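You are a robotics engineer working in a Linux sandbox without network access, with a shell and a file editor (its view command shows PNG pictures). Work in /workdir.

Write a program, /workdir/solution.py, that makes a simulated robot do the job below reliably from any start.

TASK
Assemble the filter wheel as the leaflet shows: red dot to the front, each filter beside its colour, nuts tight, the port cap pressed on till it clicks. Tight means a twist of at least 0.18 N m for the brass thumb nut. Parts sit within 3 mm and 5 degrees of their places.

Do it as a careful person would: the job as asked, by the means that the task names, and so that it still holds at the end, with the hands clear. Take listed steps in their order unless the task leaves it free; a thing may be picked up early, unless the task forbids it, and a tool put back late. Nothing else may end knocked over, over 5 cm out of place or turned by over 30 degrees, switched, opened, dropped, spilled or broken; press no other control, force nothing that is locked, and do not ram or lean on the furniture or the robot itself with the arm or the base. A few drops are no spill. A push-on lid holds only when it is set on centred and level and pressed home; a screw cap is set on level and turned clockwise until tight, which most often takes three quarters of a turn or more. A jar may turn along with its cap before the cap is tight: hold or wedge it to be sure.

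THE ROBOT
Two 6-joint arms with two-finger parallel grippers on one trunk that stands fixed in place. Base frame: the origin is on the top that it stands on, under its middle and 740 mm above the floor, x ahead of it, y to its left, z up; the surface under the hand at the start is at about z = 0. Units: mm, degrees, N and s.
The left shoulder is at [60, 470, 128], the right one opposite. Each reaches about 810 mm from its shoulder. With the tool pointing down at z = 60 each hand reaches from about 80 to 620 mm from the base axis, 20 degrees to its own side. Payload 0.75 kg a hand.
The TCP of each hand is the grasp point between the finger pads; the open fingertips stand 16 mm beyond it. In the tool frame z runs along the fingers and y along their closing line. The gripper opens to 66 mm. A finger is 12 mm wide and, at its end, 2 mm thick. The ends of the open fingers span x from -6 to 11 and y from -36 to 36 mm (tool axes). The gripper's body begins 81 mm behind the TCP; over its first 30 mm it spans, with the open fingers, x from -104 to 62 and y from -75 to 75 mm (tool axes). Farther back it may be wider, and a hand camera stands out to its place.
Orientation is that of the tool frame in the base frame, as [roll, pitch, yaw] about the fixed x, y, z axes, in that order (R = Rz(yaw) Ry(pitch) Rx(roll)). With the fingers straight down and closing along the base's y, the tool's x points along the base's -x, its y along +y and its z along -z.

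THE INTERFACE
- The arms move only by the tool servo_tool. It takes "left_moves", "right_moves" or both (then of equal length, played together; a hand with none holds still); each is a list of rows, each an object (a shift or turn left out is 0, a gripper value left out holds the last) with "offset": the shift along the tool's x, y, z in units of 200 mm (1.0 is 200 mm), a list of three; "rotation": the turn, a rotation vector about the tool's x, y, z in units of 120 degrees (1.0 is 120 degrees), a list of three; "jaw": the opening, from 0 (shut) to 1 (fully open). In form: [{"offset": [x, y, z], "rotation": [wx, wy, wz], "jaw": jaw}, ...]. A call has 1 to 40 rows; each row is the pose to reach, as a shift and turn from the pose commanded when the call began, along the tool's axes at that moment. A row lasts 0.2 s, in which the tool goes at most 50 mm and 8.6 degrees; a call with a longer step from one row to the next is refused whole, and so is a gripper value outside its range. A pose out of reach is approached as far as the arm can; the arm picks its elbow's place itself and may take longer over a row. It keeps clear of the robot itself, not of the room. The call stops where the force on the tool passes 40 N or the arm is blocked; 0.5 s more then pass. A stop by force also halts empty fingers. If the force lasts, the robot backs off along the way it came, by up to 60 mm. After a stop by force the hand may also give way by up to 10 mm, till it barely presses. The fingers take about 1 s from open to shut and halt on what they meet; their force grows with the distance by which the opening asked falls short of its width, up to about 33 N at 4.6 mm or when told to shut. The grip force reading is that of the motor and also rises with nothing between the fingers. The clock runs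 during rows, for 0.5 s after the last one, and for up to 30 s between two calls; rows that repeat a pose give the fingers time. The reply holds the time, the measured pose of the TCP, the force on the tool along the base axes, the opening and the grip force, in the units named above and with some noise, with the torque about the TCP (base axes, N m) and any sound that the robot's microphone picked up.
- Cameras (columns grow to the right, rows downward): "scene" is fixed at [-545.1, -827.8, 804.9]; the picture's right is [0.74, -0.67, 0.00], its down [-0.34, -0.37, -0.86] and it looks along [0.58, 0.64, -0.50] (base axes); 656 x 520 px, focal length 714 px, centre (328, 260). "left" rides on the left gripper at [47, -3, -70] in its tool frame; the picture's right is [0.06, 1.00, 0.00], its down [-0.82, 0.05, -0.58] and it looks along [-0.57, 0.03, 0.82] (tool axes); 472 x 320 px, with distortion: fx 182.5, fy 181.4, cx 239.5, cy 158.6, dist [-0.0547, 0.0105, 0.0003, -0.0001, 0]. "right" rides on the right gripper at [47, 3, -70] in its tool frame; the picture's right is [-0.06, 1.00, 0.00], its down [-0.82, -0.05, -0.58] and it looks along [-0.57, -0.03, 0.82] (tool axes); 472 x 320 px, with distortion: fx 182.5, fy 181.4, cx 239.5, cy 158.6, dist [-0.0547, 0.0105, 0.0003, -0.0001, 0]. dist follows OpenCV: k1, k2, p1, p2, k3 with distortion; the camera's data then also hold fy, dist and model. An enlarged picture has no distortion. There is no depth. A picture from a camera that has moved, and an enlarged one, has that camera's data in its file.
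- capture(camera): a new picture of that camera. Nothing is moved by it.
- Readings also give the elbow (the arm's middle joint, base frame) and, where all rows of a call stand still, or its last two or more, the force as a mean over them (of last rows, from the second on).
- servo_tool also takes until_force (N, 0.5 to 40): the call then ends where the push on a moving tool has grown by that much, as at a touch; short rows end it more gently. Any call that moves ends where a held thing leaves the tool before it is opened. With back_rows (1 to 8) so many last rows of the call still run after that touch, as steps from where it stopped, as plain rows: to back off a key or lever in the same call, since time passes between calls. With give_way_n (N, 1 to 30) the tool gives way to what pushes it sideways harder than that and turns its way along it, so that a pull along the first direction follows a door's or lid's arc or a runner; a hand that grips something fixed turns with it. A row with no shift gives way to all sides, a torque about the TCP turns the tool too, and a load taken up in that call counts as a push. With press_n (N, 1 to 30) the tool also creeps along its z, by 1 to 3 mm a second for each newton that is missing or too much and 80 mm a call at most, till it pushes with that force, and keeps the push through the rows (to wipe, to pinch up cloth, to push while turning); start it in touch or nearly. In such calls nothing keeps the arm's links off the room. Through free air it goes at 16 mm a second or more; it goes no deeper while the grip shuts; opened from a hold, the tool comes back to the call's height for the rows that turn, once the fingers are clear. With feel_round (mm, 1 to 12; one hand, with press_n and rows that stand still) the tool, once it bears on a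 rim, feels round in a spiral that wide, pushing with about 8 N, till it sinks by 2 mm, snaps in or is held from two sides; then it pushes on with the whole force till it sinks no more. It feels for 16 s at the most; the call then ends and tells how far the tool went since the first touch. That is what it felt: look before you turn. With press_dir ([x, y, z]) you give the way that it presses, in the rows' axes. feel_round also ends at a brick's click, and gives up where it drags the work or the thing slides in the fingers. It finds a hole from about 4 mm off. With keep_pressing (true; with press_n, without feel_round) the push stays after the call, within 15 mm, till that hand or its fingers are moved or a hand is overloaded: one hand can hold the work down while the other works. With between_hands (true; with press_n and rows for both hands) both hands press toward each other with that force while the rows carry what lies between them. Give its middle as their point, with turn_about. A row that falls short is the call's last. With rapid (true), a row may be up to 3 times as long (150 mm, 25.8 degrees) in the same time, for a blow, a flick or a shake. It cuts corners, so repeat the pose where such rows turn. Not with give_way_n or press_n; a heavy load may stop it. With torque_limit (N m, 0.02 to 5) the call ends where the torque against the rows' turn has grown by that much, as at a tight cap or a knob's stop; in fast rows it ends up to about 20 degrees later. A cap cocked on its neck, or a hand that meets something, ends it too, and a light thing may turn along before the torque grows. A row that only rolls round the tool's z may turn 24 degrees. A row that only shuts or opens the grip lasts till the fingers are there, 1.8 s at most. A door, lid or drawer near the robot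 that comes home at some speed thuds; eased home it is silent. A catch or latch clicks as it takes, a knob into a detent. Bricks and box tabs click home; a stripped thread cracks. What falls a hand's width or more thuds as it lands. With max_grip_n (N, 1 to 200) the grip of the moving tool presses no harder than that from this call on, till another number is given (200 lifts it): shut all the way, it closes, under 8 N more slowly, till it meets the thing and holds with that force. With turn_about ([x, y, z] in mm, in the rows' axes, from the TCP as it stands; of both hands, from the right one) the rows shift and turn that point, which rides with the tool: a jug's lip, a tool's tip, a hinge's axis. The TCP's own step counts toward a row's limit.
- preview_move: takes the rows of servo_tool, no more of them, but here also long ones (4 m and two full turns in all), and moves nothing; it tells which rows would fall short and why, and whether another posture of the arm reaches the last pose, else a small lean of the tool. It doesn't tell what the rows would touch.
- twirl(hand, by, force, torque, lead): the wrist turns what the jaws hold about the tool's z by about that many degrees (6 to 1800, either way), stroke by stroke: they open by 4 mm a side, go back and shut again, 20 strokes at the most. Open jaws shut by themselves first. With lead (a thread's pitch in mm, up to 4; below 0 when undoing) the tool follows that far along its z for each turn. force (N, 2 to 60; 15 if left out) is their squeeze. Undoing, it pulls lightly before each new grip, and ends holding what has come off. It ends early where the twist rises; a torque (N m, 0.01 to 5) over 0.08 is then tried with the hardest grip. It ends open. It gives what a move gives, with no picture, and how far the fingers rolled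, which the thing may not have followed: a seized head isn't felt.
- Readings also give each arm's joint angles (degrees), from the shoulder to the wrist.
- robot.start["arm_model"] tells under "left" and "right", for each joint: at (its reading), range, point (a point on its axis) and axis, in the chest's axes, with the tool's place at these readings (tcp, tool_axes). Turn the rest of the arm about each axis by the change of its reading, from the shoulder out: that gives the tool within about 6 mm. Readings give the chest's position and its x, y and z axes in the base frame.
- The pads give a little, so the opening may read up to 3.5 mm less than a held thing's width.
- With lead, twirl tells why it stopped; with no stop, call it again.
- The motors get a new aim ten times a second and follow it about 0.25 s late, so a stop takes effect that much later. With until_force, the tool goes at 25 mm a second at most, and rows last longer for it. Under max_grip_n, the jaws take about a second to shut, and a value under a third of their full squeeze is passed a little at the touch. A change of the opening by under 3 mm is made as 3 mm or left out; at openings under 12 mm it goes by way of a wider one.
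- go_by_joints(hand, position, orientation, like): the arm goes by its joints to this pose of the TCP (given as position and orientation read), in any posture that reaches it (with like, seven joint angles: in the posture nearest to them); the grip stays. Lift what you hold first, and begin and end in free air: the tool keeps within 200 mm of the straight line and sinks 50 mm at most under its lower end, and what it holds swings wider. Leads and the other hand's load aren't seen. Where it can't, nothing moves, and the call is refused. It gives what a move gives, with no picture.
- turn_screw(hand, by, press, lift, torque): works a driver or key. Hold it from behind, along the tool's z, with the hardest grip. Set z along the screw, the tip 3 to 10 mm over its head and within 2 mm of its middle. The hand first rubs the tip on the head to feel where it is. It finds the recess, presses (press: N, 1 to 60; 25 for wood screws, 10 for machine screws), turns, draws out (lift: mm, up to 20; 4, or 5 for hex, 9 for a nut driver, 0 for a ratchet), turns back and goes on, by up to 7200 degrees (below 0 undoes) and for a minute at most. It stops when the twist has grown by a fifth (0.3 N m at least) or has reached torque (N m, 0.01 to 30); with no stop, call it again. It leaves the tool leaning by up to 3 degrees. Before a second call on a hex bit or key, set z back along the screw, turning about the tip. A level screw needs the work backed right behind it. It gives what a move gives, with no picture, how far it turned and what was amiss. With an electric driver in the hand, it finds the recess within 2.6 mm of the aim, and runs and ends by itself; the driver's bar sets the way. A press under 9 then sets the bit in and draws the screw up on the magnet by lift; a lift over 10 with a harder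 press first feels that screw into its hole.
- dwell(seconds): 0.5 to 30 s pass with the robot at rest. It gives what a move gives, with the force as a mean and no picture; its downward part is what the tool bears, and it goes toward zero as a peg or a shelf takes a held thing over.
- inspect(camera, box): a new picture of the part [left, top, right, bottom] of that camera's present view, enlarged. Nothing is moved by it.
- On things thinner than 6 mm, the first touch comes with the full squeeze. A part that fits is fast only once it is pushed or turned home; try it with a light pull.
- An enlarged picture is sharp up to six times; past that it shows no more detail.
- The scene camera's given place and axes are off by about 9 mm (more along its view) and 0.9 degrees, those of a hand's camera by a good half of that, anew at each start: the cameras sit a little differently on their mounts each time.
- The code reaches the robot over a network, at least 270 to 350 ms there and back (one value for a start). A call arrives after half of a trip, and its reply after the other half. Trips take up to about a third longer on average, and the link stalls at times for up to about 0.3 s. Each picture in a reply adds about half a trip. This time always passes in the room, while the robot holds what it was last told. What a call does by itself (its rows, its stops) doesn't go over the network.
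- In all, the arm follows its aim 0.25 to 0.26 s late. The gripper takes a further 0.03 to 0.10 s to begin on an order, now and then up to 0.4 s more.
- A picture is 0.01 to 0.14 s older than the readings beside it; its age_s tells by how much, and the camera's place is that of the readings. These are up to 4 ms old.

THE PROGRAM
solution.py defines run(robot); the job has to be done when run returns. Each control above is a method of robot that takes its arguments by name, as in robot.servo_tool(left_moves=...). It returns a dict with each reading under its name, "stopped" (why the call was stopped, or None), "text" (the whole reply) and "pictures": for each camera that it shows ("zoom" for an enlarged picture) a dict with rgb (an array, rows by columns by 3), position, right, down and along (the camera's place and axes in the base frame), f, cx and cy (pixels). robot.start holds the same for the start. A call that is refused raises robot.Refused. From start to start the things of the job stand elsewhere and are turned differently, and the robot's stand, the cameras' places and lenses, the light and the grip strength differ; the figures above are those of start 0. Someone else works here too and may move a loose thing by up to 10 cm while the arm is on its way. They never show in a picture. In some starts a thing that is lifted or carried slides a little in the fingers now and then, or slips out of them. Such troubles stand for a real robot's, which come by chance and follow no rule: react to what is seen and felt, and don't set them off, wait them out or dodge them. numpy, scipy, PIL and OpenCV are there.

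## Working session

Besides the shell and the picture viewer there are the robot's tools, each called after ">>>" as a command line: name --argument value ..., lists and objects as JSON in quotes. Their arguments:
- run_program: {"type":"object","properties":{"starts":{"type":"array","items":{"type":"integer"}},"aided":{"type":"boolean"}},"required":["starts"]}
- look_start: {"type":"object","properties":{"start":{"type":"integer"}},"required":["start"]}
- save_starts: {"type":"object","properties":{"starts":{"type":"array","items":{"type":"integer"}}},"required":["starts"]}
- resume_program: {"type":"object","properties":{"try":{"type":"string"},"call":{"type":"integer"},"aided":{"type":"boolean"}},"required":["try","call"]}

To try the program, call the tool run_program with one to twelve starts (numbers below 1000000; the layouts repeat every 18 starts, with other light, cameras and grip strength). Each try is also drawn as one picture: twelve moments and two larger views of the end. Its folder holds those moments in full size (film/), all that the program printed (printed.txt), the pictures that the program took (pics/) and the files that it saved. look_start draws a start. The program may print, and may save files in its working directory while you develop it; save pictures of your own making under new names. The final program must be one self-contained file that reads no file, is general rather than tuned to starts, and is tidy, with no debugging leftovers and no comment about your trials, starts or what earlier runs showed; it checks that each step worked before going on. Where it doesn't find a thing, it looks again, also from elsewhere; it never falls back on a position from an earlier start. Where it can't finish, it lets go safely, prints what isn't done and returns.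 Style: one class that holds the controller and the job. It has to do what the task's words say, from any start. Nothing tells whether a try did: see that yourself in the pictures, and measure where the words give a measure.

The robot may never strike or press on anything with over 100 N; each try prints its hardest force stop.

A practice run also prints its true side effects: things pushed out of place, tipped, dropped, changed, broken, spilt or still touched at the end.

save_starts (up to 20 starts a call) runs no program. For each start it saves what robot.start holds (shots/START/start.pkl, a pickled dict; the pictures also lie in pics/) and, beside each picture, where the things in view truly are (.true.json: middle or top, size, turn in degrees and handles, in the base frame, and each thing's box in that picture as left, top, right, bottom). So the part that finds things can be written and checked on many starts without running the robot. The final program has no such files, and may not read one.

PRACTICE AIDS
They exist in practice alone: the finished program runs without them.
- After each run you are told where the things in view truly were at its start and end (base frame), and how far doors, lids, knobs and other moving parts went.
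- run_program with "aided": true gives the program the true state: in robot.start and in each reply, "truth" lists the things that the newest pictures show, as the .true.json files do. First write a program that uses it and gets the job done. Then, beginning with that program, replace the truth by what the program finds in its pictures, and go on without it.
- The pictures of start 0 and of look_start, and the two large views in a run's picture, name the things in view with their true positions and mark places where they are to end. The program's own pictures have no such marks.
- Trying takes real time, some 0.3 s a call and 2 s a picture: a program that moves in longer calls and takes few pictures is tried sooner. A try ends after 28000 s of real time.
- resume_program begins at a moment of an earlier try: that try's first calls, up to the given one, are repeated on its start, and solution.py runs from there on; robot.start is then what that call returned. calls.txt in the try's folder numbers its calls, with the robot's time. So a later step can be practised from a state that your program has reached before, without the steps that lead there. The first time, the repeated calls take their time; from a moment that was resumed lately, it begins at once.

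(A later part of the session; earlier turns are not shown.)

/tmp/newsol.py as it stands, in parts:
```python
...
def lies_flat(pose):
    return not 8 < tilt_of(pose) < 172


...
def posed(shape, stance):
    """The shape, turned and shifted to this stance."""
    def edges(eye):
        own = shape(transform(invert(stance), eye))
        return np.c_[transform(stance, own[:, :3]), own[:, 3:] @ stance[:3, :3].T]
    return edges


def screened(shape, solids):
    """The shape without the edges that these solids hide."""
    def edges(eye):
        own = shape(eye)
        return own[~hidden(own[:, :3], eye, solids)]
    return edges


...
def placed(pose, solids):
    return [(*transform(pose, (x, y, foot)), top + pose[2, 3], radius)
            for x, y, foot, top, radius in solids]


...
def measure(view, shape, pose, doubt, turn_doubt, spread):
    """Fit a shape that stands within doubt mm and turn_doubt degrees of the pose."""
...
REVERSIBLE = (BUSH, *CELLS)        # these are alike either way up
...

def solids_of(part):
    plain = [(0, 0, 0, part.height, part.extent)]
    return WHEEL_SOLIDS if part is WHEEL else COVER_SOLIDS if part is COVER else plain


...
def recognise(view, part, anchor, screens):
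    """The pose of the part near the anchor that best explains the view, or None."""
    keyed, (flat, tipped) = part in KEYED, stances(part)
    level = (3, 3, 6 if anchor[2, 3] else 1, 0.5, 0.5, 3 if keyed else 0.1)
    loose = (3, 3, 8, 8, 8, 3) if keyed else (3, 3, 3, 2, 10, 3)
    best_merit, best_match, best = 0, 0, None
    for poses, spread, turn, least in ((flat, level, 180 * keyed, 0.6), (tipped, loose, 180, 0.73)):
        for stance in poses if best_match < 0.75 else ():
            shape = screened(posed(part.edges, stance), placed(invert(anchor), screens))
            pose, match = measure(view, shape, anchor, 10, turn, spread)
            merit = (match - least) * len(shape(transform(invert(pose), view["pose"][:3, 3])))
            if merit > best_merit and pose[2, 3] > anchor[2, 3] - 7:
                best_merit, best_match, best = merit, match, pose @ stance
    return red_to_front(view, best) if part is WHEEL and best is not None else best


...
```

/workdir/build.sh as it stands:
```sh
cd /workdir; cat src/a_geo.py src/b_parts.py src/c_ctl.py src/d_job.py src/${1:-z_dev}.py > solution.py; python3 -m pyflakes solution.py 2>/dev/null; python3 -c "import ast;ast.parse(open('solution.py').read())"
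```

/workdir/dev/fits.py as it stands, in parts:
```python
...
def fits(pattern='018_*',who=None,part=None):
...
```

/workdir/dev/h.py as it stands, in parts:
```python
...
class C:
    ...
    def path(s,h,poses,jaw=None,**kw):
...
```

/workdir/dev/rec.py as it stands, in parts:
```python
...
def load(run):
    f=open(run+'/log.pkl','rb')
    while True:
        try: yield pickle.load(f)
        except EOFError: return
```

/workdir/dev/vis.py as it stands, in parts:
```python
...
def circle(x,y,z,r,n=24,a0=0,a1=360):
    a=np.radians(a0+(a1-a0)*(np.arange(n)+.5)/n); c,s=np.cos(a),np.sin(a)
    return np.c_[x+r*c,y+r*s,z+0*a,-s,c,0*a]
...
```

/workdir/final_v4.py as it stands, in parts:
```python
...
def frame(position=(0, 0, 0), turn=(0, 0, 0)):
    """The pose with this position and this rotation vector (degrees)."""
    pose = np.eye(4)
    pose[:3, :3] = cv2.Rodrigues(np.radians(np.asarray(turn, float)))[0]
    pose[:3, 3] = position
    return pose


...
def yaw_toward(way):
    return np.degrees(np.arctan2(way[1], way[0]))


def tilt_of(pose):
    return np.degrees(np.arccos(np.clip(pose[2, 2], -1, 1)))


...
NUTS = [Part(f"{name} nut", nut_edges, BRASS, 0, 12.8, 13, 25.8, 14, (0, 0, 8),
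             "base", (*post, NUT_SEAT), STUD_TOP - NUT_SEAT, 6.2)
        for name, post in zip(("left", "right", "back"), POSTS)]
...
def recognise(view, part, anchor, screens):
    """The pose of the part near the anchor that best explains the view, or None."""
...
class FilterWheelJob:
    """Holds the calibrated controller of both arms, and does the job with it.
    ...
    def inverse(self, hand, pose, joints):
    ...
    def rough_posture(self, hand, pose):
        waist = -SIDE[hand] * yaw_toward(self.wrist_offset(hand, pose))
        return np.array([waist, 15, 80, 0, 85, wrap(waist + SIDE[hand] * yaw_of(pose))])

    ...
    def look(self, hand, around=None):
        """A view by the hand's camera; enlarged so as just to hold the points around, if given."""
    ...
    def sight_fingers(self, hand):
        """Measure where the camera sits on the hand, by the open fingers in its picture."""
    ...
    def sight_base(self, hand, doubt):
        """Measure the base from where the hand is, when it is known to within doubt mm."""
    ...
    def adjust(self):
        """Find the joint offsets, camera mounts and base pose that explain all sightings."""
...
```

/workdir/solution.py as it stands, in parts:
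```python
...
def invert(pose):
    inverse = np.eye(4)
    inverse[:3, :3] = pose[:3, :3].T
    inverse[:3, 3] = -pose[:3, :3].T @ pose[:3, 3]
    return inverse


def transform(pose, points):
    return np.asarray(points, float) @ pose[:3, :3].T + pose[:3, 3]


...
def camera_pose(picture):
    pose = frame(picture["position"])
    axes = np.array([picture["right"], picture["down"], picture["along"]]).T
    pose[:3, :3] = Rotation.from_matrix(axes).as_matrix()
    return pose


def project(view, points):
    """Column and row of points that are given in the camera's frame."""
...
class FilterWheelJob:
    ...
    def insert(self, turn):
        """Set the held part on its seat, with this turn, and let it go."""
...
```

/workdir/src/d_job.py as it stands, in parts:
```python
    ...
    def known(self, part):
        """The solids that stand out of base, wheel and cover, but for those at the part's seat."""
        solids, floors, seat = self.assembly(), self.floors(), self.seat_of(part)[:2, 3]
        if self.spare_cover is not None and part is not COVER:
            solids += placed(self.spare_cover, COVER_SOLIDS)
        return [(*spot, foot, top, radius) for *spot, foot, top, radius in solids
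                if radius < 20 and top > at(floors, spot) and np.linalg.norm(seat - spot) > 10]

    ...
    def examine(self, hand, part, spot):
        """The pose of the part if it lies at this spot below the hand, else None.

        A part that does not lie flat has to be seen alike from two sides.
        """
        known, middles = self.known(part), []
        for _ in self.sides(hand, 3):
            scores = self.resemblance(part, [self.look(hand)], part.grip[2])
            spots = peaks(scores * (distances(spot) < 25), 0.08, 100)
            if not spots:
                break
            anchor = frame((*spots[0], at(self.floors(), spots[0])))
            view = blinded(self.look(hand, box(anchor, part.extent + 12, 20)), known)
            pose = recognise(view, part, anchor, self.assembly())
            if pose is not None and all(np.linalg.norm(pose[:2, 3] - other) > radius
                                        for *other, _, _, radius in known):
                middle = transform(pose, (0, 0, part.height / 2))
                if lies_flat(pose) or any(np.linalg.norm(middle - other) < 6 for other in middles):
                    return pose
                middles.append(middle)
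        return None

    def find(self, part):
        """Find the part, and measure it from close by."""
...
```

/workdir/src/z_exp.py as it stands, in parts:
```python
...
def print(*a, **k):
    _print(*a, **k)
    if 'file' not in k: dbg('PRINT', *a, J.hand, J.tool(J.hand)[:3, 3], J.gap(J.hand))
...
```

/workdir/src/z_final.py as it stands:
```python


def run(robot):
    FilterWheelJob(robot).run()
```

```bash
cd /workdir && cmp solution.py final_v4.py && echo same && python - <<'E'
import glob,json,os,sys,numpy as np,cv2
sys.path.insert(0,'.')
import final_v4 as S
fs=sorted(glob.glob('runs/035_start308/pics/*.json'),key=lambda f:int(os.path.basename(f).split('_')[0]))
P=np.array([454.,302,13]); sel=[]
for f in fs[-150:]:
    if 'true' in f: continue
    v=json.load(open(f)); T=S.camera_pose(v); c=S.transform(S.invert(T),P); px=S.project(v,c)
    if c[2]>0 and 0<px[0]<472 and 0<px[1]<320 and np.linalg.norm(c)<230:
        sel.append(f); print(os.path.basename(f),px.round(),np.linalg.norm(c).round(),end='; ')
ims=[]
for f in sel[:12]:
    im=cv2.resize(cv2.imread(f[:-4]+'png'),(354,240)); cv2.putText(im,os.path.basename(f)[:-5],(4,20),0,.6,(0,0,255),2); ims.append(im)
while len(ims)%4: ims.append(ims[0]*0)
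if ims: cv2.imwrite('/tmp/o.png',np.vstack([np.hstack(ims[i:i+4]) for i in range(0,len(ims),4)]))
print(len(fs),fs[-1])
E
```

```text
same
674_left.json [393. 110.] 190.0; 694_left.json [391. 110.] 190.0; 722_left.json [248. 100.] 147.0; 723_zoom.json [268. 155.] 147.0; 725_left.json [239.  97.] 145.0; 726_zoom.json [248. 145.] 145.0; 728_left.json [231. 104.] 146.0; 729_zoom.json [231. 167.] 146.0; 746_left.json [260. 211.] 226.0; 860_left.json [391. 113.] 189.0; 1002_left.json [393. 113.] 190.0; 1016_left.json [245. 101.] 146.0; 1017_zoom.json [269. 158.] 146.0; 1019_left.json [237.  99.] 143.0; 1020_zoom.json [247. 147.] 143.0; 1022_left.json [233. 106.] 144.0; 1023_zoom.json [229. 168.] 144.0; 1079_left.json [246.  97.] 149.0; 1080_zoom.json [271. 158.] 149.0; 1082_left.json [236.  95.] 147.0; 1083_zoom.json [248. 146.] 147.0; 1085_left.json [230. 104.] 149.0; 1086_zoom.json [231. 168.] 149.0; 1092_left.json [246. 204.] 218.0; 1095_left.json [125. 155.] 202.0; 1132_left.json [245. 101.] 142.0; 1133_zoom.json [268. 157.] 142.0; 1135_left.json [237. 101.] 140.0; 1136_zoom.json [247. 147.] 140.0; 1138_left.json [233. 108.] 142.0; 1139_zoom.json [236. 164.] 142.0; 1190_left.json [245. 101.] 143.0; 1191_zoom.json [272. 158.] 143.0; 1193_left.json [238.  99.] 140.0; 1194_zoom.json [247. 147.] 140.0; 1196_left.json [233. 106.] 141.0; 1197_zoom.json [232. 168.] 141.0; 249 runs/035_start308/pics/1197_zoom.json
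```

View /tmp/o.png

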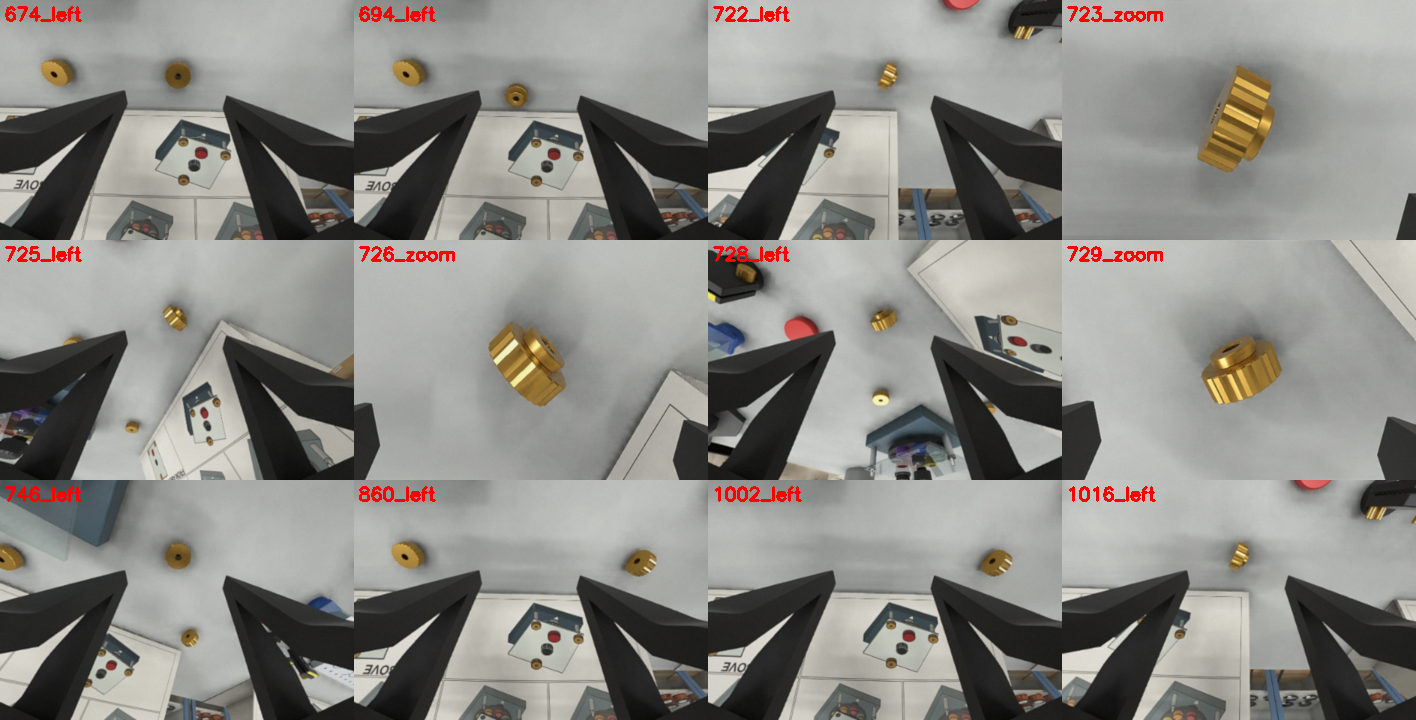

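>>> save_starts --starts '[308]'

```text
shots/308: start.pkl, pics/000_scene.true.json, pics/000_right.true.json, pics/000_left.true.json
```

```bash
cd /workdir && cat > /tmp/e.py <<'E'
import glob,json,os,sys,pickle,types,numpy as np,cv2
sys.path.insert(0,'/workdir')
import final_v4 as S
np.set_printoptions(precision=2,suppress=True,linewidth=200)
run='/workdir/runs/035_start308'
fs={int(os.path.basename(f).split('_')[0]):f for f in glob.glob(run+'/pics/*.json') if 'true' not in f and '000_' not in f}
st=pickle.load(open('/workdir/shots/308/start.pkl','rb'))
queue=[]
def pic(**k):
    f=fs[queue.pop(0)]; v=json.load(open(f)); v['rgb']=cv2.imread(f[:-4]+'png')[...,::-1].copy(); return {'pictures':{'x':v}}
J=S.FilterWheelJob(types.SimpleNamespace(start=st,capture=pic,inspect=pic))
J.joints=lambda h,p=None:J.inverse(h,p,J.rough_posture(h,p)); J.window=lambda *a:None
ns=sorted(fs); hand=lambda n:fs[n].split('_')[-1][:-5]
for n in ns[:2]: queue[:]=[n]; print(hand(n),J.sight_fingers(hand(n)))
J.carriers['base']=S.frame((305,75,S.TABLE_TO_BASE)); pairs=[(a,b) for a,b in zip(ns,ns[1:]) if hand(b)=='zoom' and hand(a)!='zoom'][:16]
for i,(a,b) in enumerate(pairs):
    queue[:]=[a,b]; ok=J.sight_base(hand(a),(60,30,15)[min(i%8,2)]); print(int(ok),end='')
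    if ok: J.adjust()
print(J.faults,J.carriers['base'][:3,3])
views=[]
for n in (723,726,729,1017,1020,1023,1080,1083,1086,1133,1136,1139,1191,1194,1197):
    queue[:]=[n]; views.append(J.look('left'))
sv=[]
for n in ns[2:14]: queue[:]=[n]; sv.append(J.look(hand(n)))
pickle.dump((views,J.faults,J.carriers,sv),open('/workdir/dev/side308.pkl','wb'))
E
python /tmp/e.py; cat > /tmp/f.py <<'E'
import sys,pickle,numpy as np,cv2
sys.path[:0]=['/workdir','/tmp']
S=__import__(sys.argv[1])
np.set_printoptions(precision=1,suppress=True,linewidth=200)
views=pickle.load(open('/workdir/dev/side308.pkl','rb'))[0]
_m=S.measure; M=[]
def m(view,shape,*a):
    o=_m(view,shape,*a); M.append((o[1],o[0],shape)); return o
S.measure=m; ims=[]
for v in views:
    M.clear(); p=S.recognise(v,S.NUTS[0],S.frame((454,304,0)),[])
    print([round(float(x[0]),2) for x in M],None if p is None else (S.transform(p,(0,0,7)),round(S.tilt_of(p)),round(S.yaw_toward(p[:3,2]))))
    _,pose,shape=M[2] if len(M)>2 else M[0]; seen=S.invert(v['pose'])@pose; im=cv2.resize(v['rgb'][...,::-1],None,fx=2,fy=2)
    for q in S.project(v,S.transform(seen,shape(S.invert(seen)[:3,3])[:,:3])): cv2.circle(im,tuple(int(x) for x in (2*q+.5).round()),1,(0,255,0),-1)
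    ims.append(im[130:490,320:680])
cv2.imwrite('/tmp/o.png',np.hstack(ims[:3]))
E
python /tmp/f.py final_v4
```

```text
left True
right True
1111111111111111{'left': array([-0.33, -0.05, -0.05,  0.24,  1.81,  0.04,  3.34, -0.76,  3.43, -0.13, -0.23,  0.21]), 'right': array([ 1.79,  0.11, -0.26, -3.5 , -0.72, -1.54, -1.92, -2.32, -2.29,  0.49, -0.17,  0.14])} [301.28  74.95  26.3 ]
[0.32, 0.3, 0.3, 0.4, 0.31, 0.35, 0.36] None
[0.36, 0.36, 0.7, 0.4, 0.45, 0.34, 0.27] None
[0.37, 0.44, 0.64, 0.5, 0.44, 0.42, 0.45] None
[0.29, 0.32, 0.35, 0.4, 0.34, 0.34, 0.4] None
[0.39, 0.3, 0.66, 0.39, 0.43, 0.38, 0.38] None
[0.34, 0.47, 0.75, 0.44, 0.52, 0.44, 0.44] (array([449.6, 302.4,  11.8]), 92, -112)
[0.3, 0.25, 0.34, 0.42, 0.39, 0.31, 0.31] None
[0.35, 0.35, 0.66, 0.36, 0.37, 0.32, 0.36] None
[0.36, 0.38, 0.66, 0.39, 0.4, 0.44, 0.43] None
[0.31, 0.37, 0.23, 0.42, 0.43, 0.36, 0.38] None
[0.41, 0.36, 0.68, 0.36, 0.47, 0.35, 0.37] None
[0.4, 0.38, 0.73, 0.4, 0.54, 0.49, 0.31] (array([449.4, 302.4,  11.6]), 91, -112)
[0.34, 0.27, 0.3, 0.42, 0.25, 0.3, 0.35] None
[0.36, 0.34, 0.66, 0.34, 0.39, 0.4, 0.35] None
[0.42, 0.35, 0.65, 0.44, 0.55, 0.45, 0.47] None
```

View /tmp/o.png

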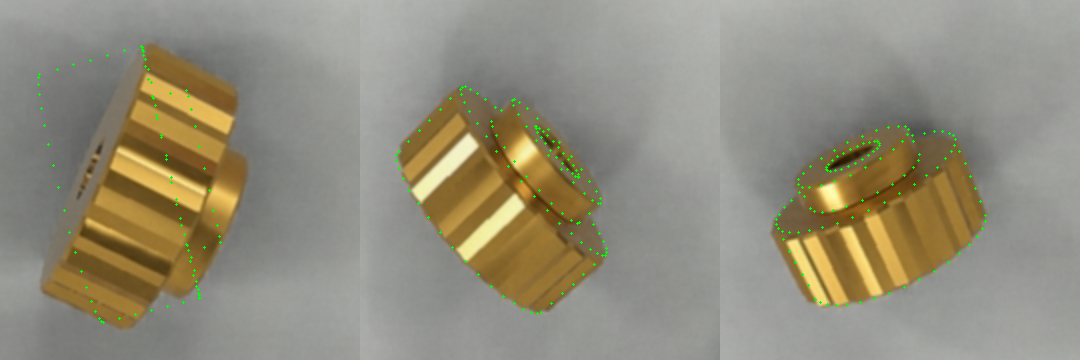

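```bash
cd /workdir && python - <<'E'
p='src/b_parts.py'; s=open(p).read()
a=s.index("    for poses, spread, turn, least in"); b=s.index("            if merit > best_merit")
s=s[:a]+'''    for poses, spread, turn, odds in ((flat, level, 180 * keyed, 2), (tipped, loose, 180, 1)):
        for stance in poses if best_match < 0.75 else ():
            shape = screened(posed(part.edges, stance), placed(invert(anchor), screens))
            pose, match = measure(view, shape, anchor, 10, turn, spread)
            least = 0.73 if spread is loose and lies_flat(pose) else 0.6
            in_sight = shape(transform(invert(pose), view["pose"][:3, 3]))
            merit = odds * (match - least) * len(in_sight)
'''+s[b:]
s=s.replace('''def solids_of(part):''','''def alike(part, pose, other):
    """Whether the part lies much the same in both poses."""
    ends = (0, 0, 0), (0, 0, part.height)
    return any(np.linalg.norm(transform(pose, ends[::way]) - transform(other, ends)) < 8
               for way in ((1, -1) if part in REVERSIBLE else (1,)))


def solids_of(part):''')
open(p,'w').write(s)
p='src/d_job.py'; s=open(p).read()
s=s.replace("known, middles = self.known(part), []","known, seen = self.known(part), []")
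old=s[s.index("                middle = transform(pose, (0, 0, part.height / 2))"):s.index("        return None\n\n    def find")]
s=s.replace(old,'''                if lies_flat(pose) or any(alike(part, pose, other) for other in seen):
                    return pose
                seen.append(pose)
''')
open(p,'w').write(s)
E
cat src/a_geo.py src/b_parts.py src/c_ctl.py src/d_job.py src/z_final.py > /tmp/newsol.py; python /tmp/f.py newsol | cut -c1-110
cat > /tmp/g.py <<'E'
import sys,pickle,glob,numpy as np
sys.path[:0]=['/workdir','/tmp']
import final_v4 as O, newsol as N
np.set_printoptions(precision=1,suppress=True,linewidth=200)
cache=[];_m=O.measure
def om(*a): cache.append(_m(*a)); return cache[-1]
def nm(*a): return cache.pop(0) if cache else _m(*a)
O.measure=om; N.measure=nm; tot=weak=0
for fn in sorted(glob.glob('/workdir/runs/0[23]*/fits.pkl')):
    f=open(fn,'rb')
    while True:
        try: n,who,name,view,p0,out,loc=pickle.load(f)
        except Exception: break
        if who!='recognise' or 'screens' not in loc: continue
        tot+=1
        if out[1]>=0.75: continue
        weak+=1; view['pixels']=np.float32(view['rgb']); cache.clear(); r=[]
        for S in (O,N):
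            r.append(S.recognise(view,[p for p in S.STEPS if p.name==name][0],loc['anchor'],loc['screens']))
            if S is O: ms=[round(float(c[1]),2) for c in cache]
        d=[None if p is None else np.r_[p[:3,3],N.tilt_of(p),N.yaw_toward(p[:3,2])] for p in r]
        same=str(d[0])==str(d[1])
        if not same or (r[1] is not None and not N.lies_flat(r[1])): print(fn[14:-9],n,name,ms,'same' if same else d[0],d[1],flush=True)
print(tot,weak)
E
timeout 560 python /tmp/g.py
```

```text
[0.32, 0.3, 0.3, 0.4, 0.31, 0.35, 0.36] None
[0.36, 0.36, 0.7, 0.4, 0.45, 0.34, 0.27] None
[0.37, 0.44, 0.64, 0.5, 0.44, 0.42, 0.45] None
[0.29, 0.32, 0.35, 0.4, 0.34, 0.34, 0.4] None
[0.39, 0.3, 0.66, 0.39, 0.43, 0.38, 0.38] None
[0.34, 0.47, 0.75, 0.44, 0.52, 0.44, 0.44] (array([449.6, 302.4,  11.8]), 92, -112)
[0.3, 0.25, 0.34, 0.42, 0.39, 0.31, 0.31] None
[0.35, 0.35, 0.66, 0.36, 0.37, 0.32, 0.36] None
[0.36, 0.38, 0.66, 0.39, 0.4, 0.44, 0.43] None
[0.31, 0.37, 0.23, 0.42, 0.43, 0.36, 0.38] None
[0.41, 0.36, 0.68, 0.36, 0.47, 0.35, 0.37] None
[0.4, 0.38, 0.73, 0.4, 0.54, 0.49, 0.31] (array([449.4, 302.4,  11.6]), 91, -112)
[0.34, 0.27, 0.3, 0.42, 0.25, 0.3, 0.35] None
[0.36, 0.34, 0.66, 0.34, 0.39, 0.4, 0.35] None
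[0.42, 0.35, 0.65, 0.44, 0.55, 0.45, 0.47] None
029_start220 892 back nut [0.39, 0.36, 0.77, 0.56, 0.41, 0.45, 0.4] same [447.6 334.2  10.7  87.6  72.3]
029_start220 898 back nut [0.35, 0.32, 0.76, 0.42, 0.37, 0.42, 0.46] same [445.9 334.   11.6  90.3  72.4]
034_start270 653 left nut [0.36, 0.4, 0.82, 0.42, 0.36, 0.47, 0.41] same [ 452.8  308.2   10.9   90.4 -114.9]
034_start270 656 left nut [0.47, 0.46, 0.74, 0.49, 0.58, 0.44, 0.43] same [ 452.1  309.3   14.9   91.2 -114.2]
034_start287 569 grey cell [0.27, 0.49, 0.75, 0.21] same [ 44.4 192.7   4.1  15.5 131.5]
564 119
```

```bash
cd /workdir && sed -i 's/if spread is loose and lies_flat(pose) else/if spread is loose and lies_flat(pose @ stance) else/; s/- transform(other, ends)) < 8/- transform(other, ends)) < 9/' src/b_parts.py && cat src/a_geo.py src/b_parts.py src/c_ctl.py src/d_job.py src/z_final.py > /tmp/newsol.py; python /tmp/f.py newsol | sed 's/.*\] [(N]/ /' | cut -c1-60; timeout 540 python /tmp/g.py
```

```text
 one
 array([449.1, 302.8,  14.5]), 87, -114)
 array([449.3, 302.2,  11.4]), 90, -113)
 one
 array([449.5, 302.7,  14.2]), 87, -114)
 array([449.6, 302.4,  11.8]), 92, -112)
 one
 array([449.2, 302.8,  14.4]), 87, -114)
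 array([449.2, 302.1,  11.4]), 89, -113)
 one
 array([449.3, 302.7,  14.3]), 87, -114)
 array([449.4, 302.4,  11.6]), 91, -112)
 one
 array([449.2, 302.8,  14.2]), 87, -114)
 array([449.2, 302.2,  11.4]), 90, -113)
029_start220 892 back nut [0.39, 0.36, 0.77, 0.56, 0.41, 0.45, 0.4] same [447.6 334.2  10.7  87.6  72.3]
029_start220 898 back nut [0.35, 0.32, 0.76, 0.42, 0.37, 0.42, 0.46] same [445.9 334.   11.6  90.3  72.4]
034_start270 653 left nut [0.36, 0.4, 0.82, 0.42, 0.36, 0.47, 0.41] same [ 452.8  308.2   10.9   90.4 -114.9]
034_start270 656 left nut [0.47, 0.46, 0.74, 0.49, 0.58, 0.44, 0.43] same [ 452.1  309.3   14.9   91.2 -114.2]
034_start287 569 grey cell [0.27, 0.49, 0.75, 0.21] same [ 44.4 192.7   4.1  15.5 131.5]
564 119
```

```bash
cd /workdir && sh build.sh z_final && cp solution.py final_v5.py && diff final_v4.py final_v5.py; awk 'length>100' solution.py | wc -l; wc -l solution.py; python -m py_compile solution.py && echo ok; diff /tmp/newsol.py solution.py && echo same
```

```text
599a600,606
> def alike(part, pose, other):
>     """Whether the part lies much the same in both poses."""
>     ends = (0, 0, 0), (0, 0, part.height)
>     return any(np.linalg.norm(transform(pose, ends[::way]) - transform(other, ends)) < 9
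>                for way in ((1, -1) if part in REVERSIBLE else (1,)))
> 
> 
649c656
<     for poses, spread, turn, least in ((flat, level, 180 * keyed, 0.6), (tipped, loose, 180, 0.73)):
---
>     for poses, spread, turn, odds in ((flat, level, 180 * keyed, 2), (tipped, loose, 180, 1)):
653c660,662
<             merit = (match - least) * len(shape(transform(invert(pose), view["pose"][:3, 3])))
---
>             least = 0.73 if spread is loose and lies_flat(pose @ stance) else 0.6
>             in_sight = shape(transform(invert(pose), view["pose"][:3, 3]))
>             merit = odds * (match - least) * len(in_sight)
1215c1224
<         known, middles = self.known(part), []
---
>         known, seen = self.known(part), []
1226,1227c1235
<                 middle = transform(pose, (0, 0, part.height / 2))
<                 if lies_flat(pose) or any(np.linalg.norm(middle - other) < 6 for other in middles):
---
>                 if lies_flat(pose) or any(alike(part, pose, other) for other in seen):
1229c1237
<                 middles.append(middle)
---
>                 seen.append(pose)
0
1645 solution.py
ok
same
```

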